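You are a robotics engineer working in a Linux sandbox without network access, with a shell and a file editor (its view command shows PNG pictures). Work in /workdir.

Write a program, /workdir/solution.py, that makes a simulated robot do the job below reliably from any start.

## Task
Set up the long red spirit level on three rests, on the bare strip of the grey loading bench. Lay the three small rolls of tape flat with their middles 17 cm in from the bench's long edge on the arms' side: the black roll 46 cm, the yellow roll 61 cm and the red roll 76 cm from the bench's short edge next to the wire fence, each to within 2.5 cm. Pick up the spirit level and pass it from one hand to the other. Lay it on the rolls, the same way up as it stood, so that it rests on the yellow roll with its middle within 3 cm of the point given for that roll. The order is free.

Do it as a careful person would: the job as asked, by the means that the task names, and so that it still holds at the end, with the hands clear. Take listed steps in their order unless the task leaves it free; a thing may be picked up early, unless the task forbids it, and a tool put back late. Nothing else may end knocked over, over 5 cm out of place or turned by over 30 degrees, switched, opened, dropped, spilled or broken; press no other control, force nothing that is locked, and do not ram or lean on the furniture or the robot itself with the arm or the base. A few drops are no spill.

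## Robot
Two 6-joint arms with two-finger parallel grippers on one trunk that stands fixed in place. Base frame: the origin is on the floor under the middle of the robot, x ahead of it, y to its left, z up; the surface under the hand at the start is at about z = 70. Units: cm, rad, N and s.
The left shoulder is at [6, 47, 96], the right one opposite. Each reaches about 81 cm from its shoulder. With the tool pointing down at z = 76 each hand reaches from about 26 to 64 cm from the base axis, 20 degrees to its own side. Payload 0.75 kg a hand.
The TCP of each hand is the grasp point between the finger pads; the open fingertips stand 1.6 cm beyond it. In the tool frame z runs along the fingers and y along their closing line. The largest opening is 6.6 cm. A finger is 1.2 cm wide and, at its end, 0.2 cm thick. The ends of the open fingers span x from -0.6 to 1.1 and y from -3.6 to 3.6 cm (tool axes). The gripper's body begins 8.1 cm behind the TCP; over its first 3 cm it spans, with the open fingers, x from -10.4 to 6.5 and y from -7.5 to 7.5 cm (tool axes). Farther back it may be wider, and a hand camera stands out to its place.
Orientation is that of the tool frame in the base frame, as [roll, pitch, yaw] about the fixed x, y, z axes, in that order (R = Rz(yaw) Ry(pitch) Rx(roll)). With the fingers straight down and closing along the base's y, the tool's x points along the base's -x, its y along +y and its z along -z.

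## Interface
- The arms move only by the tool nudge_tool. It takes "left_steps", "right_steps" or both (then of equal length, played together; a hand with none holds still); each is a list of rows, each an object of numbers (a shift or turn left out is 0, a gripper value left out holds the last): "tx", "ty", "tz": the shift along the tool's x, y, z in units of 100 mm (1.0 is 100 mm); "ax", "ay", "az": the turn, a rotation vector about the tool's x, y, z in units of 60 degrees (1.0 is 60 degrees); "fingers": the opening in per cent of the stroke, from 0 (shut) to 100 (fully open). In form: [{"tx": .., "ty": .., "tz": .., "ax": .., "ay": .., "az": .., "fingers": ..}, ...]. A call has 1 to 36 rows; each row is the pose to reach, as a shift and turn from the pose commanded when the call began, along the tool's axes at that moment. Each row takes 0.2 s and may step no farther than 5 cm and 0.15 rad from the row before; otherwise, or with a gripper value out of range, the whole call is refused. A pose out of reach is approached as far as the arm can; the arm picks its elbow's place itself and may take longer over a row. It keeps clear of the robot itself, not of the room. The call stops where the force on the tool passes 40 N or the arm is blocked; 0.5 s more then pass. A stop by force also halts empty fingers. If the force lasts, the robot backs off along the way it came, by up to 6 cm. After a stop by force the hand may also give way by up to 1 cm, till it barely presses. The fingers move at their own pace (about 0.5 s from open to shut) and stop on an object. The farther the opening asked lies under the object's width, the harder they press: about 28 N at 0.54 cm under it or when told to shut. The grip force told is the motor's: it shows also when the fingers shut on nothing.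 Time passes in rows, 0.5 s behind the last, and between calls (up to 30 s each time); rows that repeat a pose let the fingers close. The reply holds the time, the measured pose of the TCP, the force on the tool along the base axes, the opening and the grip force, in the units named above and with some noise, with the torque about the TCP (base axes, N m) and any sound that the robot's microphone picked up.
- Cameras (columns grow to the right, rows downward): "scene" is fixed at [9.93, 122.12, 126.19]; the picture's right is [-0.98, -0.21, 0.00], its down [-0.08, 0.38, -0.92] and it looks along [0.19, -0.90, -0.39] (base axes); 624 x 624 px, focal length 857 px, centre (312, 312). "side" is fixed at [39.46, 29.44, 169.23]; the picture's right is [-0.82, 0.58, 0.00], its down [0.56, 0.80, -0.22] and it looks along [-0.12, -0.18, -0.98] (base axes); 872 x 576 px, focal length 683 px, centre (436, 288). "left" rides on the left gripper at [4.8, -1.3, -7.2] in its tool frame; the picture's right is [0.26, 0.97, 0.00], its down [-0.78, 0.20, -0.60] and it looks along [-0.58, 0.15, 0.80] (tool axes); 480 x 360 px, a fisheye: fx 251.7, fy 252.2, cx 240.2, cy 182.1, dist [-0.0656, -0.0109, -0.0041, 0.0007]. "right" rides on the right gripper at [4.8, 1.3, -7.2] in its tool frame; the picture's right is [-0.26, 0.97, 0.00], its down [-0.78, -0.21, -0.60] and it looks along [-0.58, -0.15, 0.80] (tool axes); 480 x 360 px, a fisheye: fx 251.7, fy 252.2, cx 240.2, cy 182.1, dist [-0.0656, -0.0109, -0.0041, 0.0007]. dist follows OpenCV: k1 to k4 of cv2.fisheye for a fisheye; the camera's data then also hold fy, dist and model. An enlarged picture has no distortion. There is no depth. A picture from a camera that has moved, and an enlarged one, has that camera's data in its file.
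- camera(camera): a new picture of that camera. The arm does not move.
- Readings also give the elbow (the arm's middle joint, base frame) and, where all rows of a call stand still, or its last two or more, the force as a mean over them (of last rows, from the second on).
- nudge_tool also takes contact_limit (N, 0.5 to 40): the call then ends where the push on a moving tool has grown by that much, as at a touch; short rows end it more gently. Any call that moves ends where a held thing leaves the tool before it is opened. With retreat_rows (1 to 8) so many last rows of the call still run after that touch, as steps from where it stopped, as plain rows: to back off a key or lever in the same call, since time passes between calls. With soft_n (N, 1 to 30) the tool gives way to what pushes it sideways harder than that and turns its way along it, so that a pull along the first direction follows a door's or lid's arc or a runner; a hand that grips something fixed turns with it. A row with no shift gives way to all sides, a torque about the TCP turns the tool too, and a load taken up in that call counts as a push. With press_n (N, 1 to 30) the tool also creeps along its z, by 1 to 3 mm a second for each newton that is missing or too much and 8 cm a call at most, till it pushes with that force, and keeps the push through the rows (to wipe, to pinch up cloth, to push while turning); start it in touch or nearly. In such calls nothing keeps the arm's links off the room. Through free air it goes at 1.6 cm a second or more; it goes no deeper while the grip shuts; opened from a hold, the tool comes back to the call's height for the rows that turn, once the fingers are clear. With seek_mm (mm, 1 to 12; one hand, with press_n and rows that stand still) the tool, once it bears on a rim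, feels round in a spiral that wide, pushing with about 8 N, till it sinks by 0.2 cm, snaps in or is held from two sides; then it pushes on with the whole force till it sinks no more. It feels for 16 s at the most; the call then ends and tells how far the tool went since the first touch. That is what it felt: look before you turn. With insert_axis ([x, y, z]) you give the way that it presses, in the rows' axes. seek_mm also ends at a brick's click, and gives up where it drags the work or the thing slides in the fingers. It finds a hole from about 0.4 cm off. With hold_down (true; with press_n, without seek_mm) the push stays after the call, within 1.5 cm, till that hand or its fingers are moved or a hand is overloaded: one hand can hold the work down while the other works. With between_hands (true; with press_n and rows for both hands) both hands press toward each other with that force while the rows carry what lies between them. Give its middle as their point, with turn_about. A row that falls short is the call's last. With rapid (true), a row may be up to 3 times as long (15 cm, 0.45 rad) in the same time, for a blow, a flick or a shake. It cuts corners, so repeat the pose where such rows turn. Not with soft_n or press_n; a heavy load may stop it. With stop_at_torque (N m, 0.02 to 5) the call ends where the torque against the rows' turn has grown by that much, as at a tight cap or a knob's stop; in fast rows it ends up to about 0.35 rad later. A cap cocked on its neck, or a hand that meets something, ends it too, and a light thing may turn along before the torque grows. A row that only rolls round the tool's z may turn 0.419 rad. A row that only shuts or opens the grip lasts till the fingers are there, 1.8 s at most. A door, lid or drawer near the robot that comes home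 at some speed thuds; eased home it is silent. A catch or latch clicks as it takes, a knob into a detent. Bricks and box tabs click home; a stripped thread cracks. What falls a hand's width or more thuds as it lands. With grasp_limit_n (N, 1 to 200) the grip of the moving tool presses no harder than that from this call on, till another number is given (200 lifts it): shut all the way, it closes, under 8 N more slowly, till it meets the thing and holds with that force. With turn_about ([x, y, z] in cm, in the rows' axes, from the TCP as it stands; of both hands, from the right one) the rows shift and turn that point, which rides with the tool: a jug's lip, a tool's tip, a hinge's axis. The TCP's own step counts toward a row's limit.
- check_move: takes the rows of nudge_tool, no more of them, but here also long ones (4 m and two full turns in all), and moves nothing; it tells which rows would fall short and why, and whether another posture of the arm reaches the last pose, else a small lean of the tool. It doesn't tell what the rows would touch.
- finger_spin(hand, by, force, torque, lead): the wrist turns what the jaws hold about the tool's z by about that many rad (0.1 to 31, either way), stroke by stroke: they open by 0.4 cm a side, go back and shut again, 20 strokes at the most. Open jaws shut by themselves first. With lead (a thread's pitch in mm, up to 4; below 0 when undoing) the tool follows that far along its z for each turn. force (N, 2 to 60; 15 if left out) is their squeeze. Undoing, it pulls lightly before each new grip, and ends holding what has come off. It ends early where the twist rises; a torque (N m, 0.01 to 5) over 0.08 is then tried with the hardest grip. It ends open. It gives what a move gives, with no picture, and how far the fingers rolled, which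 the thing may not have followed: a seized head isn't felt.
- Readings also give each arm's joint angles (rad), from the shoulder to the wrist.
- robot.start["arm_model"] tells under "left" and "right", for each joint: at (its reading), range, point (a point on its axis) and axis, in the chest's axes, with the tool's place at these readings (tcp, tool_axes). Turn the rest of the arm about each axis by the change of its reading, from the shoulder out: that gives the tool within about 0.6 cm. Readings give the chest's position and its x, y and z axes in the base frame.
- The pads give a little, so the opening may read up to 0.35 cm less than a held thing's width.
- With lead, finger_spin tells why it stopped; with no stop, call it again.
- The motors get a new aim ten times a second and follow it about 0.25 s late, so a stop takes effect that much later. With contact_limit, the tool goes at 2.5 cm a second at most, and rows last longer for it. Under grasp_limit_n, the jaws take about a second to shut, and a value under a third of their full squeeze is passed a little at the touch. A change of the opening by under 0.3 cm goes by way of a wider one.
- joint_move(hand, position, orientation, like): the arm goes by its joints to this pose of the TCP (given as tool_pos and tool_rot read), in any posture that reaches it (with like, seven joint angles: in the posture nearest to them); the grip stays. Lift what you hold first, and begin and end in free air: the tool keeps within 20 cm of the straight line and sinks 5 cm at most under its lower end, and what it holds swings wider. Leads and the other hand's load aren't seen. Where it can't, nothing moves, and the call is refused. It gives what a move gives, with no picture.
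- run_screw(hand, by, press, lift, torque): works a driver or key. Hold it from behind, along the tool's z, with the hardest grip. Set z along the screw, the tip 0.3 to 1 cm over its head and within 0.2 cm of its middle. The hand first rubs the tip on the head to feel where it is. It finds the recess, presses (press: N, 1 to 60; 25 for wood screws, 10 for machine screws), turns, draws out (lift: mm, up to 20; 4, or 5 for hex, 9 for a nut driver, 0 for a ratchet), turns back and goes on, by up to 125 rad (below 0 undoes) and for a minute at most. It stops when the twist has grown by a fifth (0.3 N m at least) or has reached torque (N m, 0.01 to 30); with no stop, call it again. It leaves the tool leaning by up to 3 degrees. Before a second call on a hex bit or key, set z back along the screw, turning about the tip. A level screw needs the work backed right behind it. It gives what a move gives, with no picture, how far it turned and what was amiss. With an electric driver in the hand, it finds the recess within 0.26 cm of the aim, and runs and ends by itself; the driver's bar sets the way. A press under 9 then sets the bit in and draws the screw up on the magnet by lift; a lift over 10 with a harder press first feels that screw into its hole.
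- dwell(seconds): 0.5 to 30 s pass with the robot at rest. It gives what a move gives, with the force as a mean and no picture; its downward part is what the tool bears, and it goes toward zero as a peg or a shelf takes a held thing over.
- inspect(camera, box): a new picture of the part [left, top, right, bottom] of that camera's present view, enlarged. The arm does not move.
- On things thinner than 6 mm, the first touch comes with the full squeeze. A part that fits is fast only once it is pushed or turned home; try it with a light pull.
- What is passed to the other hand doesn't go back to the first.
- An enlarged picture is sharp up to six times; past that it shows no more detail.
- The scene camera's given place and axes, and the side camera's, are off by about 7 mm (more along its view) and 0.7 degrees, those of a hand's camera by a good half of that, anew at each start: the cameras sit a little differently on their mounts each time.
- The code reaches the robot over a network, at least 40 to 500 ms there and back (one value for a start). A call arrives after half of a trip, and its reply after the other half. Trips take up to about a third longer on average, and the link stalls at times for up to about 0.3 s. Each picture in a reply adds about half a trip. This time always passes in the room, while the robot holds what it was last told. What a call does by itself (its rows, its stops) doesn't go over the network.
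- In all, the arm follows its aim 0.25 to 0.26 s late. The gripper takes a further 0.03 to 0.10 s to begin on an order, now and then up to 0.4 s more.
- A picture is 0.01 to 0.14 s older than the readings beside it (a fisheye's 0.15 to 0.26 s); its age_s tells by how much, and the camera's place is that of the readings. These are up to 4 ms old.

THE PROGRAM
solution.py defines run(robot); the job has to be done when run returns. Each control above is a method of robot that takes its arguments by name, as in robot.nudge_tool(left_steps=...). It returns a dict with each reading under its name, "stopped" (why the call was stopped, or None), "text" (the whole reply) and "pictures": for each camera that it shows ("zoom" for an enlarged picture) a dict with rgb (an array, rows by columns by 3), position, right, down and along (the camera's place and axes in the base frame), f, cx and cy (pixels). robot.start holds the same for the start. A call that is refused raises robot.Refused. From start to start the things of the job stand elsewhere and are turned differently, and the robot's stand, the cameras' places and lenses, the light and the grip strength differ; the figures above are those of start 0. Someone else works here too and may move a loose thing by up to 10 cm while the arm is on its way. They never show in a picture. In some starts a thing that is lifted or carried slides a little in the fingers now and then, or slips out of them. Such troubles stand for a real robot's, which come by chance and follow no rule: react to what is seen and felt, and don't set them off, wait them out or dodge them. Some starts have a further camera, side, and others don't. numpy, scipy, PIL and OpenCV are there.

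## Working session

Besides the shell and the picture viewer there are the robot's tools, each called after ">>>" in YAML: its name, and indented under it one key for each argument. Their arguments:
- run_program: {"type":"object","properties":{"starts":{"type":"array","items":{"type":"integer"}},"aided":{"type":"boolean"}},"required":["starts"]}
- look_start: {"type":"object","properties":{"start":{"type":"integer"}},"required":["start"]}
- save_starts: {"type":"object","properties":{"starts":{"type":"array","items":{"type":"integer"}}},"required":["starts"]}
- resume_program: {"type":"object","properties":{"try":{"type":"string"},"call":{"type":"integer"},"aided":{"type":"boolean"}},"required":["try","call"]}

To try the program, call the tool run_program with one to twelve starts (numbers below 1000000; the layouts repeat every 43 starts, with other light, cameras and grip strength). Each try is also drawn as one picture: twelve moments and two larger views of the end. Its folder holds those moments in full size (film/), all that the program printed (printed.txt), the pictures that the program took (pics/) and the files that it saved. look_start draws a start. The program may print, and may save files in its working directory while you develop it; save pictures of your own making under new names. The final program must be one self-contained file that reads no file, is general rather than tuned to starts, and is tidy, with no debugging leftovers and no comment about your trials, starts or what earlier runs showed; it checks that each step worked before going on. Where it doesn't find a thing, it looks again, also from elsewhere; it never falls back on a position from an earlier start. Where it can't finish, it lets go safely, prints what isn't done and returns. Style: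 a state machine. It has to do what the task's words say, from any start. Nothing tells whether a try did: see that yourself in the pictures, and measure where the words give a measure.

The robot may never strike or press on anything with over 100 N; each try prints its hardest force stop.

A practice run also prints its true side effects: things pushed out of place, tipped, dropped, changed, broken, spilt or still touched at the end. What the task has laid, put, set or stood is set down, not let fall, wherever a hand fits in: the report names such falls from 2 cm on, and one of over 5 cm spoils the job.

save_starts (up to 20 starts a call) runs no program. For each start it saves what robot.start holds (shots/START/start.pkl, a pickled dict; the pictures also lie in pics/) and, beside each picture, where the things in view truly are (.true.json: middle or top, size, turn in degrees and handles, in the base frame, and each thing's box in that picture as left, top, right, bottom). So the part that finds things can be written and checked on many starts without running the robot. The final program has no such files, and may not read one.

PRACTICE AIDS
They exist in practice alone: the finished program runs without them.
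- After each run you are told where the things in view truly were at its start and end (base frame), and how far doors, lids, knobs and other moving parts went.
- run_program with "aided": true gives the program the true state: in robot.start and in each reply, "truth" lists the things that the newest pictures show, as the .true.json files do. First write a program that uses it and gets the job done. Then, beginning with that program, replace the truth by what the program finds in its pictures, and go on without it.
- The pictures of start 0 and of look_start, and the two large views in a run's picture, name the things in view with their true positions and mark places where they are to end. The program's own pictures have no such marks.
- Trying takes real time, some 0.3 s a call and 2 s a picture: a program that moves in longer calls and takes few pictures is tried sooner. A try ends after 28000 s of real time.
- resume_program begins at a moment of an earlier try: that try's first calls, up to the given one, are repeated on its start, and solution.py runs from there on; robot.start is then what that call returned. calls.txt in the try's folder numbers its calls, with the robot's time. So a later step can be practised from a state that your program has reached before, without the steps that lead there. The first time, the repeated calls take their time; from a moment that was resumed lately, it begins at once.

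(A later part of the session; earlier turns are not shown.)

```bash
cd /workdir; cat > summ.py <<'E'
import pickle, json, glob, numpy as np
for s in range(60):
    d=pickle.load(open(f'shots/{s}/start.pkl','rb'))
    th={}
    for f in glob.glob(f'shots/{s}/pics/*.true.json'):
        for t in json.load(open(f))['things']:
            th[(t['name'],tuple(t.get('centre',t.get('top'))))]=t
    print('==',s,list(d['pictures']), d['left_tool_pos'], d['right_tool_pos'],d['chest position'], 'scene',d['pictures']['scene']['position'],d['pictures']['scene']['f'],d['pictures']['scene']['rgb'].shape)
    for k,t in sorted(th.items()):
        if t['name']=='battery cell': continue
        print('   ',t['name'],k[1],t.get('size'),t.get('yaw'),t.get('tilt'))
E
python3 summ.py | head -330
```

```text
== 0 ['scene', 'right', 'left', 'side'] [42.27, 27.85, 93.33] [40.6, -9.7, 94.66] [0.01, -0.0, 96.01] scene [  9.93 122.12 126.19] 857.2 (624, 624, 3)
    insulating tape (35.0, 41.7, 70.9) [6.2, 6.2, 1.9] -38.0 0
    insulating tape (48.7, 3.3, 70.9) [6.2, 6.2, 1.9] -11.0 0
    insulating tape (49.1, -17.2, 70.9) [6.2, 6.2, 1.9] -33.0 0
    loading bench bare strip (44.5, 5.0, 70.0) [120.0, 27.0] 90.0 None
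    microfibre cloth (44.8, 51.8, 70.4) None None None
    spirit level (39.6, -2.3, 72.6) [45.0, 2.2, 5.2] 90.0 0
== 1 ['scene', 'right', 'left', 'side'] [36.35, 20.67, 100.28] [33.42, -11.67, 100.25] [0.02, 0.01, 95.98] scene [ 67.85 -60.45 107.01] 857.2 (624, 624, 3)
    insulating tape (37.8, 34.6, 70.9) [6.2, 6.2, 1.9] -35.0 0
    insulating tape (38.1, -12.9, 70.9) [6.2, 6.2, 1.9] 81.0 0
    insulating tape (38.5, -0.2, 70.9) [6.2, 6.2, 1.9] 94.0 0
    loading bench bare strip (39.5, 0.0, 70.0) [120.0, 27.0] 90.0 None
    microfibre cloth (39.8, 46.8, 70.3) None None None
    spirit level (27.0, -4.3, 72.6) [45.0, 2.2, 5.2] 90.0 0
== 2 ['scene', 'right', 'left', 'side'] [40.02, 12.09, 95.13] [38.83, -15.54, 96.47] [-0.02, 0.01, 96.0] scene [ 43.28  71.53 116.59] 857.2 (624, 624, 3)
    insulating tape (47.8, 20.8, 70.9) [6.2, 6.2, 1.9] -38.0 0
    insulating tape (48.2, -2.7, 70.9) [6.2, 6.2, 1.9] -48.0 0
    insulating tape (56.4, -32.3, 70.9) [6.2, 6.2, 1.9] 12.0 0
    loading bench bare strip (49.5, 0.0, 70.0) [120.0, 27.0] 90.0 None
    microfibre cloth (49.8, 46.8, 70.3) None None None
    spirit level (36.5, -3.6, 72.6) [45.0, 2.2, 5.2] 90.0 0
== 3 ['scene', 'right', 'left', 'side'] [43.31, 29.73, 102.65] [33.64, -10.98, 98.3] [0.02, 0.0, 95.98] scene [ 54.83 -72.89 113.11] 748.5 (624, 624, 3)
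    insulating tape (40.2, -27.7, 70.9) [6.2, 6.2, 1.9] 105.0 0
    insulating tape (41.0, 2.3, 70.9) [6.2, 6.2, 1.9] -73.0 0
    insulating tape (43.3, 27.5, 70.9) [6.2, 6.2, 1.9] 159.0 0
    loading bench bare strip (44.5, 5.0, 70.0) [120.0, 27.0] 90.0 None
    microfibre cloth (44.7, 51.8, 70.3) None None None
    spirit level (31.2, 18.8, 72.6) [45.0, 2.2, 5.2] 90.0 0
== 4 ['scene', 'right', 'left', 'side'] [38.4, 25.21, 101.07] [28.5, -5.37, 100.91] [-0.0, 0.0, 96.0] scene [ 38.9  -72.44 106.16] 857.2 (624, 624, 3)
    insulating tape (42.1, 0.3, 70.9) [6.2, 6.2, 1.9] 177.0 0
    insulating tape (48.0, -12.5, 70.9) [6.2, 6.2, 1.9] 148.0 0
    insulating tape (51.4, 42.5, 70.9) [6.2, 6.2, 1.9] 134.0 0
    loading bench bare strip (44.5, 5.0, 70.0) [120.0, 27.0] 90.0 None
    microfibre cloth (44.8, 51.7, 70.5) None None None
    spirit level (35.1, -4.6, 72.6) [45.0, 2.2, 5.2] 90.0 0
== 5 ['scene', 'right', 'left', 'side'] [32.57, 14.01, 102.05] [42.11, -21.54, 94.55] [0.01, -0.01, 96.01] scene [ 31.43  80.02 100.24] 857.2 (624, 624, 3)
    insulating tape (44.3, -3.8, 70.9) [6.2, 6.2, 1.9] -87.0 0
    insulating tape (47.2, 29.3, 70.9) [6.2, 6.2, 1.9] -137.0 0
    insulating tape (47.6, -23.8, 70.9) [6.2, 6.2, 1.9] -60.0 0
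    loading bench bare strip (49.5, 0.0, 70.0) [120.0, 27.0] 90.0 None
    spirit level (37.5, -10.2, 72.6) [45.0, 2.2, 5.2] 90.0 0
== 6 ['scene', 'right', 'left', 'side'] [42.16, 21.65, 94.14] [39.34, -14.08, 93.66] [-0.0, -0.01, 96.0] scene [ 48.52 -76.11 101.91] 857.2 (624, 624, 3)
    insulating tape (47.6, -17.6, 70.9) [6.2, 6.2, 1.9] -140.0 0
    insulating tape (50.7, 36.6, 70.9) [6.2, 6.2, 1.9] -120.0 0
    insulating tape (51.6, 8.0, 70.9) [6.2, 6.2, 1.9] -25.0 0
    loading bench bare strip (49.5, 5.0, 70.0) [120.0, 27.0] 90.0 None
    microfibre cloth (49.8, 51.8, 70.3) None None None
    spirit level (36.7, -8.1, 72.6) [45.0, 2.2, 5.2] 90.0 0
== 7 ['scene', 'right', 'left', 'side'] [38.03, 17.46, 98.44] [33.12, -12.4, 102.39] [0.01, -0.02, 96.0] scene [ 44.87  89.15 108.44] 811.4 (624, 624, 3)
    insulating tape (41.3, 33.8, 70.9) [6.2, 6.2, 1.9] 118.0 0
    insulating tape (52.5, -11.5, 70.9) [6.2, 6.2, 1.9] 150.0 0
    insulating tape (57.8, -20.9, 70.9) [6.2, 6.2, 1.9] 75.0 0
    loading bench bare strip (49.5, 0.0, 70.0) [120.0, 27.0] 90.0 None
    microfibre cloth (49.8, 46.8, 70.3) None None None
    spirit level (38.1, 2.5, 72.6) [45.0, 2.2, 5.2] 90.0 0
== 8 ['scene', 'right', 'left', 'side'] [40.53, 17.98, 95.7] [32.06, -14.97, 102.12] [-0.0, -0.0, 96.01] scene [ 36.61  78.04 101.51] 857.2 (624, 624, 3)
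    insulating tape (44.0, -5.2, 70.9) [6.2, 6.2, 1.9] -56.0 0
    insulating tape (49.2, -19.7, 70.9) [6.2, 6.2, 1.9] 33.0 0
    insulating tape (50.3, 23.8, 70.9) [6.2, 6.2, 1.9] -179.0 0
    loading bench bare strip (39.5, 0.0, 70.0) [120.0, 27.0] 90.0 None
    microfibre cloth (39.8, 46.8, 70.3) None None None
    spirit level (27.9, -2.4, 72.6) [45.0, 2.2, 5.2] 90.0 0
== 9 ['scene', 'right', 'left', 'side'] [34.77, 6.65, 96.29] [35.61, -21.94, 101.91] [0.0, -0.01, 95.99] scene [ 24.04  65.95 116.37] 816.6 (624, 624, 3)
    insulating tape (33.4, -34.4, 70.9) [6.2, 6.2, 1.9] -171.0 0
    insulating tape (45.3, 17.8, 70.9) [6.2, 6.2, 1.9] 150.0 0
    insulating tape (49.8, -23.3, 70.9) [6.2, 6.2, 1.9] -127.0 0
    loading bench bare strip (44.5, -5.0, 70.0) [120.0, 27.0] 90.0 None
    spirit level (31.0, -4.8, 72.6) [45.0, 2.2, 5.2] 90.0 0
== 10 ['scene', 'right', 'left', 'side'] [33.13, 12.54, 100.75] [42.12, -23.48, 93.0] [-0.01, -0.02, 96.0] scene [ 51.07  70.2  108.45] 794.6 (624, 624, 3)
    insulating tape (42.8, -21.7, 70.9) [6.2, 6.2, 1.9] 75.0 0
    insulating tape (43.1, 21.0, 70.9) [6.2, 6.2, 1.9] 14.0 0
    insulating tape (50.6, -11.9, 70.9) [6.2, 6.2, 1.9] -65.0 0
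    loading bench bare strip (49.5, 0.0, 70.0) [120.0, 27.0] 90.0 None
    spirit level (36.5, 2.9, 72.6) [45.0, 2.2, 5.2] 90.0 0
== 11 ['scene', 'right', 'left', 'side'] [32.24, 14.65, 100.82] [39.45, -13.81, 97.48] [-0.03, -0.02, 96.0] scene [ 17.62  78.   117.93] 836.8 (624, 624, 3)
    insulating tape (36.3, 28.6, 70.9) [6.2, 6.2, 1.9] -78.0 0
    insulating tape (48.7, 3.8, 70.9) [6.2, 6.2, 1.9] -177.0 0
    insulating tape (49.0, -25.4, 70.9) [6.2, 6.2, 1.9] 135.0 0
    loading bench bare strip (44.5, 0.0, 70.0) [120.0, 27.0] 90.0 None
    spirit level (34.0, -6.2, 72.6) [45.0, 2.2, 5.2] 90.0 0
== 12 ['scene', 'right', 'left', 'side'] [33.67, 10.93, 102.49] [34.73, -23.26, 101.07] [0.0, -0.02, 95.98] scene [ 83.54  58.97 114.18] 718.2 (624, 624, 3)
    insulating tape (46.0, -38.3, 70.9) [6.2, 6.2, 1.9] -130.0 0
    insulating tape (47.9, -16.0, 70.9) [6.2, 6.2, 1.9] 15.0 0
    insulating tape (55.5, 23.0, 70.9) [6.2, 6.2, 1.9] 12.0 0
    loading bench bare strip (49.5, -5.0, 70.0) [120.0, 27.0] 90.0 None
    spirit level (40.1, -7.0, 72.6) [45.0, 2.2, 5.2] 90.0 0
== 13 ['scene', 'right', 'left', 'side'] [43.48, 24.35, 94.7] [38.97, -14.97, 93.61] [-0.01, -0.01, 96.0] scene [ 65.65 -77.22 100.57] 857.2 (624, 624, 3)
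    insulating tape (43.3, 25.0, 70.9) [6.2, 6.2, 1.9] 1.0 0
    insulating tape (50.4, -2.1, 70.9) [6.2, 6.2, 1.9] 180.0 0
    insulating tape (50.6, -27.7, 70.9) [6.2, 6.2, 1.9] 28.0 0
    loading bench bare strip (44.5, 5.0, 70.0) [120.0, 27.0] 90.0 None
    microfibre cloth (44.8, 51.8, 70.3) None None None
    spirit level (34.7, 6.9, 72.6) [45.0, 2.2, 5.2] 90.0 0
== 14 ['scene', 'right', 'left', 'side'] [33.96, 10.11, 97.99] [39.2, -21.57, 101.74] [-0.02, 0.01, 96.0] scene [ 71.07 -73.7  108.89] 830.7 (624, 624, 3)
    insulating tape (33.3, -35.7, 70.9) [6.2, 6.2, 1.9] -47.0 0
    insulating tape (39.8, -7.0, 70.9) [6.2, 6.2, 1.9] -164.0 0
    insulating tape (42.6, 7.3, 70.9) [6.2, 6.2, 1.9] -174.0 0
    loading bench bare strip (44.5, -5.0, 70.0) [120.0, 27.0] 90.0 None
    microfibre cloth (44.8, 41.8, 70.3) None None None
    spirit level (33.1, -6.9, 72.6) [45.0, 2.2, 5.2] 90.0 0
== 15 ['scene', 'right', 'left', 'side'] [33.53, 11.47, 98.44] [38.21, -16.86, 93.93] [-0.01, 0.0, 96.01] scene [ 72.55  66.96 106.74] 840.0 (624, 624, 3)
    insulating tape (35.5, -21.6, 70.9) [6.2, 6.2, 1.9] 169.0 0
    insulating tape (40.9, -5.9, 70.9) [6.2, 6.2, 1.9] -73.0 0
    insulating tape (45.4, 24.6, 70.9) [6.2, 6.2, 1.9] -166.0 0
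    loading bench bare strip (44.5, 0.0, 70.0) [120.0, 27.0] 90.0 None
    spirit level (33.4, 9.8, 72.6) [45.0, 2.2, 5.2] 90.0 0
== 16 ['scene', 'right', 'left', 'side'] [34.58, 7.5, 97.23] [40.17, -23.74, 95.16] [-0.01, -0.01, 96.0] scene [ 53.    70.68 101.59] 857.2 (624, 624, 3)
    insulating tape (37.6, 13.8, 70.9) [6.2, 6.2, 1.9] 180.0 0
    insulating tape (37.7, -35.2, 70.9) [6.2, 6.2, 1.9] -36.0 0
    insulating tape (42.2, -13.0, 70.9) [6.2, 6.2, 1.9] 93.0 0
    loading bench bare strip (39.5, 0.0, 70.0) [120.0, 27.0] 90.0 None
    spirit level (29.4, 3.8, 72.6) [45.0, 2.2, 5.2] 90.0 0
== 17 ['scene', 'right', 'left', 'side'] [39.48, 13.74, 93.18] [37.73, -17.94, 95.38] [0.01, 0.0, 96.02] scene [ 62.3   67.46 107.48] 826.7 (624, 624, 3)
    insulating tape (41.2, -31.3, 70.9) [6.2, 6.2, 1.9] 130.0 0
    insulating tape (43.4, -7.9, 70.9) [6.2, 6.2, 1.9] -31.0 0
    insulating tape (46.4, 23.0, 70.9) [6.2, 6.2, 1.9] -85.0 0
    loading bench bare strip (44.5, 0.0, 70.0) [120.0, 27.0] 90.0 None
    microfibre cloth (44.8, 46.8, 70.3) None None None
    spirit level (33.1, -9.1, 72.6) [45.0, 2.2, 5.2] 90.0 0
== 18 ['scene', 'right', 'left', 'side'] [32.38, 14.47, 103.29] [38.28, -16.81, 98.61] [-0.0, 0.01, 96.01] scene [ 32.76  83.28 116.81] 784.1 (624, 624, 3)
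    insulating tape (42.3, 33.6, 70.9) [6.2, 6.2, 1.9] 17.0 0
    insulating tape (45.3, 4.2, 70.9) [6.2, 6.2, 1.9] -14.0 0
    insulating tape (45.5, -18.6, 70.9) [6.2, 6.2, 1.9] 166.0 0
    loading bench bare strip (44.5, 0.0, 70.0) [120.0, 27.0] 90.0 None
    spirit level (33.5, 6.7, 72.6) [45.0, 2.2, 5.2] 90.0 0
== 19 ['scene', 'right', 'left', 'side'] [32.28, 14.57, 101.65] [37.47, -18.48, 94.29] [-0.0, -0.01, 96.0] scene [ 53.91  69.85 114.7 ] 829.5 (624, 624, 3)
    insulating tape (48.2, 21.7, 70.9) [6.2, 6.2, 1.9] -140.0 0
    insulating tape (48.3, -35.8, 70.9) [6.2, 6.2, 1.9] 173.0 0
    insulating tape (48.3, -7.4, 70.9) [6.2, 6.2, 1.9] 17.0 0
    loading bench bare strip (39.5, 0.0, 70.0) [120.0, 27.0] 90.0 None
    spirit level (29.5, -1.0, 72.6) [45.0, 2.2, 5.2] 90.0 0
== 20 ['scene', 'right', 'left', 'side'] [37.64, 18.21, 97.59] [38.47, -16.23, 95.0] [0.0, 0.0, 95.99] scene [ 62.83 -72.69 107.95] 801.9 (624, 624, 3)
    insulating tape (41.7, -0.8, 70.9) [6.2, 6.2, 1.9] 97.0 0
    insulating tape (50.0, -24.1, 70.9) [6.2, 6.2, 1.9] -143.0 0
    insulating tape (54.6, 21.8, 70.9) [6.2, 6.2, 1.9] 26.0 0
    loading bench bare strip (44.5, 0.0, 70.0) [120.0, 27.0] 90.0 None
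    microfibre cloth (44.8, 46.8, 70.3) None None None
    spirit level (35.1, -5.8, 72.6) [45.0, 2.2, 5.2] 90.0 0
== 21 ['scene', 'right', 'left', 'side'] [37.42, 18.7, 96.48] [39.41, -13.8, 97.08] [-0.0, 0.02, 95.99] scene [ 28.96 114.29 130.06] 857.2 (624, 624, 3)
    insulating tape (45.3, -8.5, 70.9) [6.2, 6.2, 1.9] -111.0 0
    insulating tape (48.9, -19.8, 70.9) [6.2, 6.2, 1.9] -92.0 0
    insulating tape (56.1, 37.0, 70.9) [6.2, 6.2, 1.9] -91.0 0
    loading bench bare strip (49.5, 5.0, 70.0) [120.0, 27.0] 90.0 None
    microfibre cloth (49.8, 51.8, 70.3) None None None
    spirit level (38.7, 0.7, 72.6) [45.0, 2.2, 5.2] 90.0 0
== 22 ['scene', 'right', 'left', 'side'] [32.35, 14.38, 101.41] [38.32, -16.63, 93.58] [0.0, 0.0, 95.98] scene [ 30.04  78.47 109.56] 769.4 (624, 624, 3)
    insulating tape (35.5, 28.9, 70.9) [6.2, 6.2, 1.9] -133.0 0
    insulating tape (40.0, 3.2, 70.9) [6.2, 6.2, 1.9] -9.0 0
    insulating tape (51.8, -16.8, 70.9) [6.2, 6.2, 1.9] 107.0 0
    loading bench bare strip (44.5, 5.0, 70.0) [120.0, 27.0] 90.0 None
    spirit level (33.8, -5.8, 72.6) [45.0, 2.2, 5.2] 90.0 0
== 23 ['scene', 'right', 'left', 'side'] [44.05, 24.42, 94.95] [33.72, -10.65, 101.34] [-0.0, -0.01, 96.02] scene [  73.85 -101.97  119.98] 857.2 (624, 624, 3)
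    insulating tape (43.3, -11.9, 70.9) [6.2, 6.2, 1.9] 35.0 0
    insulating tape (43.4, -25.7, 70.9) [6.2, 6.2, 1.9] -14.0 0
    insulating tape (51.8, 20.9, 70.9) [6.2, 6.2, 1.9] 72.0 0
    loading bench bare strip (44.5, 5.0, 70.0) [120.0, 27.0] 90.0 None
    microfibre cloth (44.8, 51.8, 70.3) None None None
    spirit level (35.8, 7.5, 72.6) [45.0, 2.2, 5.2] 90.0 0
== 24 ['scene', 'right', 'left', 'side'] [43.82, 31.33, 95.75] [39.35, -14.11, 97.33] [0.01, -0.0, 96.0] scene [ 15.73  84.96 109.92] 820.5 (624, 624, 3)
    insulating tape (30.0, -27.3, 70.9) [6.2, 6.2, 1.9] 42.0 0
    insulating tape (34.2, 37.9, 70.9) [6.2, 6.2, 1.9] 162.0 0
    insulating tape (41.7, -2.5, 70.9) [6.2, 6.2, 1.9] 147.0 0
    loading bench bare strip (39.5, 5.0, 70.0) [120.0, 27.0] 90.0 None
    microfibre cloth (39.8, 51.8, 70.3) None None None
    spirit level (27.2, 11.6, 72.6) [45.0, 2.2, 5.2] 90.0 0
== 25 ['scene', 'right', 'left', 'side'] [37.08, 19.4, 99.75] [33.87, -10.3, 100.51] [0.0, -0.01, 96.0] scene [ 71.5  112.35 121.93] 857.2 (624, 624, 3)
    insulating tape (50.5, -15.1, 70.9) [6.2, 6.2, 1.9] 25.0 0
    insulating tape (54.0, -5.6, 70.9) [6.2, 6.2, 1.9] 76.0 0
    insulating tape (59.5, 26.5, 70.9) [6.2, 6.2, 1.9] 19.0 0
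    loading bench bare strip (49.5, 5.0, 70.0) [120.0, 27.0] 90.0 None
    spirit level (38.5, 15.0, 72.6) [45.0, 2.2, 5.2] 90.0 0
== 26 ['scene', 'right', 'left', 'side'] [39.4, 13.95, 92.5] [41.51, -23.94, 102.04] [0.01, -0.01, 96.0] scene [ 40.18 -72.57 115.39] 833.4 (624, 624, 3)
    insulating tape (46.5, 13.0, 70.9) [6.2, 6.2, 1.9] -56.0 0
    insulating tape (49.6, -22.7, 70.9) [6.2, 6.2, 1.9] 135.0 0
    insulating tape (53.7, -6.0, 70.9) [6.2, 6.2, 1.9] 21.0 0
    loading bench bare strip (49.5, 0.0, 70.0) [120.0, 27.0] 90.0 None
    microfibre cloth (49.8, 46.8, 70.3) None None None
    spirit level (39.1, 4.6, 72.6) [45.0, 2.2, 5.2] 90.0 0
== 27 ['scene', 'right', 'left', 'side'] [47.27, 32.59, 99.41] [28.05, -7.33, 102.82] [-0.01, 0.02, 96.01] scene [59.04 77.95 98.87] 857.2 (624, 624, 3)
    insulating tape (34.9, 28.9, 70.9) [6.2, 6.2, 1.9] 95.0 0
    insulating tape (35.0, -14.9, 70.9) [6.2, 6.2, 1.9] 108.0 0
    insulating tape (36.6, -1.4, 70.9) [6.2, 6.2, 1.9] 167.0 0
    loading bench bare strip (39.5, 5.0, 70.0) [120.0, 27.0] 90.0 None
    microfibre cloth (39.7, 51.8, 70.3) None None None
    spirit level (27.8, 9.0, 72.6) [45.0, 2.2, 5.2] 90.0 0
== 28 ['scene', 'right', 'left', 'side'] [34.92, 6.08, 98.59] [40.81, -21.96, 97.56] [-0.01, 0.0, 96.01] scene [ 19.67  61.35 117.32] 857.2 (624, 624, 3)
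    insulating tape (44.4, -37.7, 70.9) [6.2, 6.2, 1.9] -25.0 0
    insulating tape (46.0, -25.8, 70.9) [6.2, 6.2, 1.9] -143.0 0
    insulating tape (50.9, 16.8, 70.9) [6.2, 6.2, 1.9] -161.0 0
    loading bench bare strip (49.5, -5.0, 70.0) [120.0, 27.0] 90.0 None
    spirit level (37.1, -2.3, 72.6) [45.0, 2.2, 5.2] 90.0 0
== 29 ['scene', 'right', 'left', 'side'] [32.28, 14.64, 103.2] [37.71, -17.96, 92.99] [0.0, 0.01, 96.01] scene [ 35.62  82.94 111.36] 857.2 (624, 624, 3)
    insulating tape (44.0, -10.0, 70.9) [6.2, 6.2, 1.9] 30.0 0
    insulating tape (47.0, 26.1, 70.9) [6.2, 6.2, 1.9] -110.0 0
    insulating tape (48.8, -30.8, 70.9) [6.2, 6.2, 1.9] 94.0 0
    loading bench bare strip (39.5, 5.0, 70.0) [120.0, 27.0] 90.0 None
    spirit level (28.1, 12.6, 72.6) [45.0, 2.2, 5.2] 90.0 0
== 30 ['scene', 'right', 'left', 'side'] [33.03, 12.8, 102.22] [38.17, -17.0, 95.66] [-0.01, 0.01, 95.99] scene [ 33.21  82.28 107.72] 857.2 (624, 624, 3)
    insulating tape (52.9, -12.3, 70.9) [6.2, 6.2, 1.9] -62.0 0
    insulating tape (54.0, 31.8, 70.9) [6.2, 6.2, 1.9] 96.0 0
    insulating tape (54.6, -30.8, 70.9) [6.2, 6.2, 1.9] 1.0 0
    loading bench bare strip (49.5, -5.0, 70.0) [120.0, 27.0] 90.0 None
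    spirit level (37.1, -0.6, 72.6) [45.0, 2.2, 5.2] 90.0 0
== 31 ['scene', 'right', 'left', 'side'] [34.18, 9.41, 100.93] [39.54, -23.69, 97.67] [0.01, -0.01, 96.0] scene [67.89 72.38 98.  ] 835.7 (624, 624, 3)
    insulating tape (45.1, -36.6, 70.9) [6.2, 6.2, 1.9] -162.0 0
    insulating tape (52.6, -12.1, 70.9) [6.2, 6.2, 1.9] -113.0 0
    insulating tape (56.4, 25.3, 70.9) [6.2, 6.2, 1.9] -174.0 0
    loading bench bare strip (49.5, -5.0, 70.0) [120.0, 27.0] 90.0 None
    spirit level (38.2, -8.4, 72.6) [45.0, 2.2, 5.2] 90.0 0
== 32 ['scene', 'right', 'left', 'side'] [39.26, 14.39, 95.51] [42.6, -22.09, 97.49] [-0.0, 0.01, 96.0] scene [ 32.81  74.13 113.51] 857.2 (624, 624, 3)
    insulating tape (36.9, -25.6, 70.9) [6.2, 6.2, 1.9] -99.0 0
    insulating tape (52.1, 22.9, 70.9) [6.2, 6.2, 1.9] -45.0 0
    insulating tape (55.0, -11.8, 70.9) [6.2, 6.2, 1.9] 90.0 0
    loading bench bare strip (44.5, 0.0, 70.0) [120.0, 27.0] 90.0 None
    microfibre cloth (44.8, 46.8, 70.3) None None None
    spirit level (33.4, 9.5, 72.6) [45.0, 2.2, 5.2] 90.0 0
== 33 ['scene', 'right', 'left', 'side'] [33.74, 10.74, 102.96] [33.45, -11.45, 102.5] [0.01, 0.01, 95.99] scene [ 61.37 -72.18 116.5 ] 714.4 (624, 624, 3)
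    insulating tape (34.2, 33.3, 70.9) [6.2, 6.2, 1.9] 62.0 0
    insulating tape (37.1, -32.1, 70.9) [6.2, 6.2, 1.9] -11.0 0
    insulating tape (38.6, -10.6, 70.9) [6.2, 6.2, 1.9] 141.0 0
    loading bench bare strip (39.5, 0.0, 70.0) [120.0, 27.0] 90.0 None
    spirit level (27.2, 6.8, 72.6) [45.0, 2.2, 5.2] 90.0 0
== 34 ['scene', 'right', 'left', 'side'] [37.52, 18.37, 97.0] [38.38, -16.43, 92.37] [0.01, 0.0, 95.98] scene [ 40.96  79.61 112.53] 815.3 (624, 624, 3)
    insulating tape (34.2, -9.4, 70.9) [6.2, 6.2, 1.9] -69.0 0
    insulating tape (38.8, 30.7, 70.9) [6.2, 6.2, 1.9] 54.0 0
    insulating tape (38.9, -25.9, 70.9) [6.2, 6.2, 1.9] 148.0 0
    loading bench bare strip (39.5, 0.0, 70.0) [120.0, 27.0] 90.0 None
    microfibre cloth (39.8, 46.8, 70.3) None None None
    spirit level (25.9, -7.9, 72.6) [45.0, 2.2, 5.2] 90.0 0
== 35 ['scene', 'right', 'left', 'side'] [33.55, 11.2, 102.85] [39.22, -14.3, 93.58] [-0.0, 0.02, 96.01] scene [ 41.04 -73.4  117.38] 800.5 (624, 624, 3)
    insulating tape (40.0, -22.4, 70.9) [6.2, 6.2, 1.9] 102.0 0
    insulating tape (40.3, -11.4, 70.9) [6.2, 6.2, 1.9] -124.0 0
    insulating tape (53.6, 27.1, 70.9) [6.2, 6.2, 1.9] -81.0 0
    loading bench bare strip (44.5, 0.0, 70.0) [120.0, 27.0] 90.0 None
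    spirit level (31.7, -7.7, 72.6) [45.0, 2.2, 5.2] 90.0 0
== 36 ['scene', 'right', 'left', 'side'] [39.64, 13.14, 92.75] [37.93, -24.5, 93.69] [-0.0, 0.0, 96.0] scene [ 36.51  69.72 106.14] 775.2 (624, 624, 3)
    insulating tape (37.7, 17.6, 70.9) [6.2, 6.2, 1.9] 131.0 0
    insulating tape (44.7, -21.8, 70.9) [6.2, 6.2, 1.9] 13.0 0
    insulating tape (48.0, -9.4, 70.9) [6.2, 6.2, 1.9] -112.0 0
    loading bench bare strip (44.5, 0.0, 70.0) [120.0, 27.0] 90.0 None
    microfibre cloth (44.8, 46.8, 70.3) None None None
    spirit level (32.3, -10.6, 72.6) [45.0, 2.2, 5.2] 90.0 0
== 37 ['scene', 'right', 'left', 'side'] [37.46, 18.56, 96.69] [39.22, -14.4, 93.47] [0.0, -0.01, 95.99] scene [ 29.85 -75.44 103.72] 827.0 (624, 624, 3)
    insulating tape (44.5, 28.8, 70.9) [6.2, 6.2, 1.9] -36.0 0
    insulating tape (50.0, -13.0, 70.9) [6.2, 6.2, 1.9] -10.0 0
    insulating tape (55.7, -21.3, 70.9) [6.2, 6.2, 1.9] -176.0 0
    loading bench bare strip (49.5, 0.0, 70.0) [120.0, 27.0] 90.0 None
    microfibre cloth (49.8, 46.8, 70.3) None None None
    spirit level (40.7, -3.4, 72.6) [45.0, 2.2, 5.2] 90.0 0
== 38 ['scene', 'right', 'left', 'side'] [38.66, 15.95, 95.65] [39.5, -13.32, 95.43] [0.01, -0.0, 96.0] scene [  65.28 -100.86  116.47] 857.2 (624, 624, 3)
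    insulating tape (35.3, 6.4, 70.9) [6.2, 6.2, 1.9] 2.0 0
    insulating tape (43.7, 28.3, 70.9) [6.2, 6.2, 1.9] -63.0 0
    insulating tape (44.5, -19.4, 70.9) [6.2, 6.2, 1.9] 22.0 0
    loading bench bare strip (39.5, 0.0, 70.0) [120.0, 27.0] 90.0 None
    microfibre cloth (39.8, 46.8, 70.3) None None None
    spirit level (28.0, 6.5, 72.6) [45.0, 2.2, 5.2] 90.0 0
== 39 ['scene', 'right', 'left', 'side'] [34.63, 7.35, 96.78] [37.3, -18.96, 101.18] [0.01, -0.0, 96.0] scene [ 36.5  -80.31 115.35] 726.9 (624, 624, 3)
    insulating tape (35.8, -33.2, 70.9) [6.2, 6.2, 1.9] -134.0 0
    insulating tape (41.5, -17.6, 70.9) [6.2, 6.2, 1.9] 59.0 0
    insulating tape (43.0, 25.2, 70.9) [6.2, 6.2, 1.9] 77.0 0
    loading bench bare strip (39.5, -5.0, 70.0) [120.0, 27.0] 90.0 None
    microfibre cloth (39.8, 41.8, 70.3) None None None
    spirit level (31.4, -0.9, 72.6) [45.0, 2.2, 5.2] 90.0 0
== 40 ['scene', 'right', 'left', 'side'] [34.64, 7.06, 97.95] [41.99, -25.61, 98.46] [-0.01, 0.01, 96.0] scene [ 49.17 114.7  112.3 ] 857.2 (624, 624, 3)
    insulating tape (34.7, -19.4, 70.9) [6.2, 6.2, 1.9] 88.0 0
    insulating tape (36.9, 25.5, 70.9) [6.2, 6.2, 1.9] -12.0 0
    insulating tape (50.1, -37.8, 70.9) [6.2, 6.2, 1.9] 98.0 0
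    loading bench bare strip (39.5, -5.0, 70.0) [120.0, 27.0] 90.0 None
    microfibre cloth (39.8, 41.8, 70.3) None None None
    spirit level (26.4, -19.0, 72.6) [45.0, 2.2, 5.2] 90.0 0
== 41 ['scene', 'right', 'left', 'side'] [34.53, 7.82, 99.06] [35.88, -29.4, 98.3] [-0.0, 0.01, 95.99] scene [ 53.5 -91.4 100.1] 857.2 (624, 624, 3)
    insulating tape (42.0, -42.4, 70.9) [6.2, 6.2, 1.9] -88.0 0
    insulating tape (44.6, 20.7, 70.9) [6.2, 6.2, 1.9] -97.0 0
    insulating tape (48.6, -18.3, 70.9) [6.2, 6.2, 1.9] -89.0 0
    loading bench bare strip (44.5, -5.0, 70.0) [120.0, 27.0] 90.0 None
    spirit level (40.0, -13.7, 72.6) [45.0, 2.2, 5.2] 90.0 0
== 42 ['scene', 'right', 'left', 'side'] [32.71, 13.63, 102.35] [37.91, -17.61, 93.96] [0.02, 0.0, 95.99] scene [ 28.75 122.14 104.04] 857.2 (624, 624, 3)
    insulating tape (49.7, -5.8, 70.9) [6.2, 6.2, 1.9] 142.0 0
    insulating tape (50.5, -28.3, 70.9) [6.2, 6.2, 1.9] 53.0 0
    insulating tape (52.9, 34.6, 70.9) [6.2, 6.2, 1.9] 63.0 0
    loading bench bare strip (44.5, 0.0, 70.0) [120.0, 27.0] 90.0 None
    spirit level (33.1, 3.5, 72.6) [45.0, 2.2, 5.2] 90.0 0
== 43 ['scene', 'right', 'left', 'side'] [36.04, 21.24, 99.5] [40.51, -10.18, 94.05] [0.0, 0.0, 96.0] scene [ 48.92 120.35 132.89] 857.2 (624, 624, 3)
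    insulating tape (35.0, 41.7, 70.9) [6.2, 6.2, 1.9] -38.0 0
    insulating tape (48.7, 3.3, 70.9) [6.2, 6.2, 1.9] -11.0 0
    insulating tape (49.1, -17.2, 70.9) [6.2, 6.2, 1.9] -33.0 0
    loading bench bare strip (44.5, 5.0, 70.0) [120.0, 27.0] 90.0 None
    microfibre cloth (44.7, 51.8, 70.4) None None None
    spirit level (39.6, -2.3, 72.6) [45.0, 2.2, 5.2] 90.0 0
== 44 ['scene', 'right', 'left', 'side'] [38.94, 15.13, 94.1] [37.71, -18.06, 99.28] [0.02, 0.01, 96.01] scene [ 76.24  63.33 115.01] 684.2 (624, 624, 3)
    insulating tape (37.8, 34.6, 70.9) [6.2, 6.2, 1.9] -35.0 0
    insulating tape (38.1, -12.9, 70.9) [6.2, 6.2, 1.9] 81.0 0
    insulating tape (38.5, -0.2, 70.9) [6.2, 6.2, 1.9] 94.0 0
    loading bench bare strip (39.5, 0.0, 70.0) [120.0, 27.0] 90.0 None
    microfibre cloth (39.8, 46.8, 70.3) None None None
    spirit level (27.0, -4.3, 72.6) [45.0, 2.2, 5.2] 90.0 0
== 45 ['scene', 'right', 'left', 'side'] [33.44, 11.62, 98.32] [37.79, -17.93, 101.23] [0.02, -0.01, 96.0] scene [ 74.96 -75.68 114.25] 738.6 (624, 624, 3)
    insulating tape (47.8, 20.8, 70.9) [6.2, 6.2, 1.9] -38.0 0
    insulating tape (48.2, -2.7, 70.9) [6.2, 6.2, 1.9] -48.0 0
    insulating tape (56.4, -32.3, 70.9) [6.2, 6.2, 1.9] 12.0 0
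    loading bench bare strip (49.5, 0.0, 70.0) [120.0, 27.0] 90.0 None
    spirit level (36.5, -3.6, 72.6) [45.0, 2.2, 5.2] 90.0 0
== 46 ['scene', 'right', 'left', 'side'] [44.69, 29.15, 99.0] [38.79, -15.54, 98.43] [-0.01, -0.0, 96.0] scene [ 75.03 -61.11 118.84] 739.7 (624, 624, 3)
    insulating tape (40.2, -27.7, 70.9) [6.2, 6.2, 1.9] 105.0 0
    insulating tape (41.0, 2.3, 70.9) [6.2, 6.2, 1.9] -73.0 0
    insulating tape (43.3, 27.5, 70.9) [6.2, 6.2, 1.9] 159.0 0
    loading bench bare strip (44.5, 5.0, 70.0) [120.0, 27.0] 90.0 None
    microfibre cloth (44.7, 51.8, 70.3) None None None
    spirit level (31.2, 18.8, 72.6) [45.0, 2.2, 5.2] 90.0 0
== 47 ['scene', 'right', 'left', 'side'] [47.24, 27.87, 93.76] [33.82, -10.46, 97.48] [0.01, 0.0, 96.0] scene [ 12.18 -65.98 112.42] 857.2 (624, 624, 3)
    insulating tape (42.1, 0.3, 70.9) [6.2, 6.2, 1.9] 177.0 0
    insulating tape (48.0, -12.5, 70.9) [6.2, 6.2, 1.9] 148.0 0
    insulating tape (51.4, 42.5, 70.9) [6.2, 6.2, 1.9] 134.0 0
    loading bench bare strip (44.5, 5.0, 70.0) [120.0, 27.0] 90.0 None
    microfibre cloth (44.8, 51.7, 70.5) None None None
    spirit level (35.1, -4.6, 72.6) [45.0, 2.2, 5.2] 90.0 0
== 48 ['scene', 'right', 'left', 'side'] [34.02, 9.98, 102.57] [37.25, -18.94, 99.37] [0.01, -0.01, 95.99] scene [ 67.7   73.49 103.98] 760.2 (624, 624, 3)
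    insulating tape (44.3, -3.8, 70.9) [6.2, 6.2, 1.9] -87.0 0
    insulating tape (47.2, 29.3, 70.9) [6.2, 6.2, 1.9] -137.0 0
    insulating tape (47.6, -23.8, 70.9) [6.2, 6.2, 1.9] -60.0 0
    loading bench bare strip (49.5, 0.0, 70.0) [120.0, 27.0] 90.0 None
    spirit level (37.5, -10.2, 72.6) [45.0, 2.2, 5.2] 90.0 0
== 49 ['scene', 'right', 'left', 'side'] [35.76, 21.78, 98.7] [33.57, -11.17, 98.66] [0.01, -0.01, 96.01] scene [ 57.53 -74.46 103.24] 857.2 (624, 624, 3)
    insulating tape (47.6, -17.6, 70.9) [6.2, 6.2, 1.9] -140.0 0
    insulating tape (50.7, 36.6, 70.9) [6.2, 6.2, 1.9] -120.0 0
    insulating tape (51.6, 8.0, 70.9) [6.2, 6.2, 1.9] -25.0 0
    loading bench bare strip (49.5, 5.0, 70.0) [120.0, 27.0] 90.0 None
    microfibre cloth (49.8, 51.8, 70.3) None None None
    spirit level (36.7, -8.1, 72.6) [45.0, 2.2, 5.2] 90.0 0
== 50 ['scene', 'right', 'left', 'side'] [37.48, 18.58, 98.79] [33.84, -10.39, 100.82] [-0.0, 0.02, 95.99] scene [ 61.75  84.48 113.05] 696.4 (624, 624, 3)
```

```bash
cd /workdir; mkdir -p my; cat > sheet.py <<'E'
import pickle, sys, numpy as np, cv2
def sheet(starts, cam, cols, scale, out):
    ims=[]
    for s in starts:
        d=pickle.load(open(f'shots/{s}/start.pkl','rb'))
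        if cam not in d['pictures']: continue
        im=d['pictures'][cam]['rgb'][:,:,::-1].copy()
        im=cv2.resize(im,None,fx=scale,fy=scale,interpolation=cv2.INTER_AREA)
        cv2.putText(im,str(s),(5,20),0,0.7,(0,255,0),2)
        ims.append(im)
    h=max(i.shape[0] for i in ims); w=max(i.shape[1] for i in ims)
    rows=(len(ims)+cols-1)//cols
    S=np.zeros((rows*h,cols*w,3),np.uint8)
    for k,i in enumerate(ims):
        S[k//cols*h:k//cols*h+i.shape[0],k%cols*w:k%cols*w+i.shape[1]]=i
    cv2.imwrite(out,S)
if __name__=='__main__':
    sheet(range(0,12),'scene',4,0.7,'my/s1.png')
    sheet(range(0,12),'side',3,0.6,'my/s2.png')
    sheet(range(0,12),'left',4,0.9,'my/s3.png')
    sheet(range(0,12),'right',4,0.9,'my/s4.png')
E
python3 sheet.py; python3 summ.py | grep -c side
```

```text
60
```

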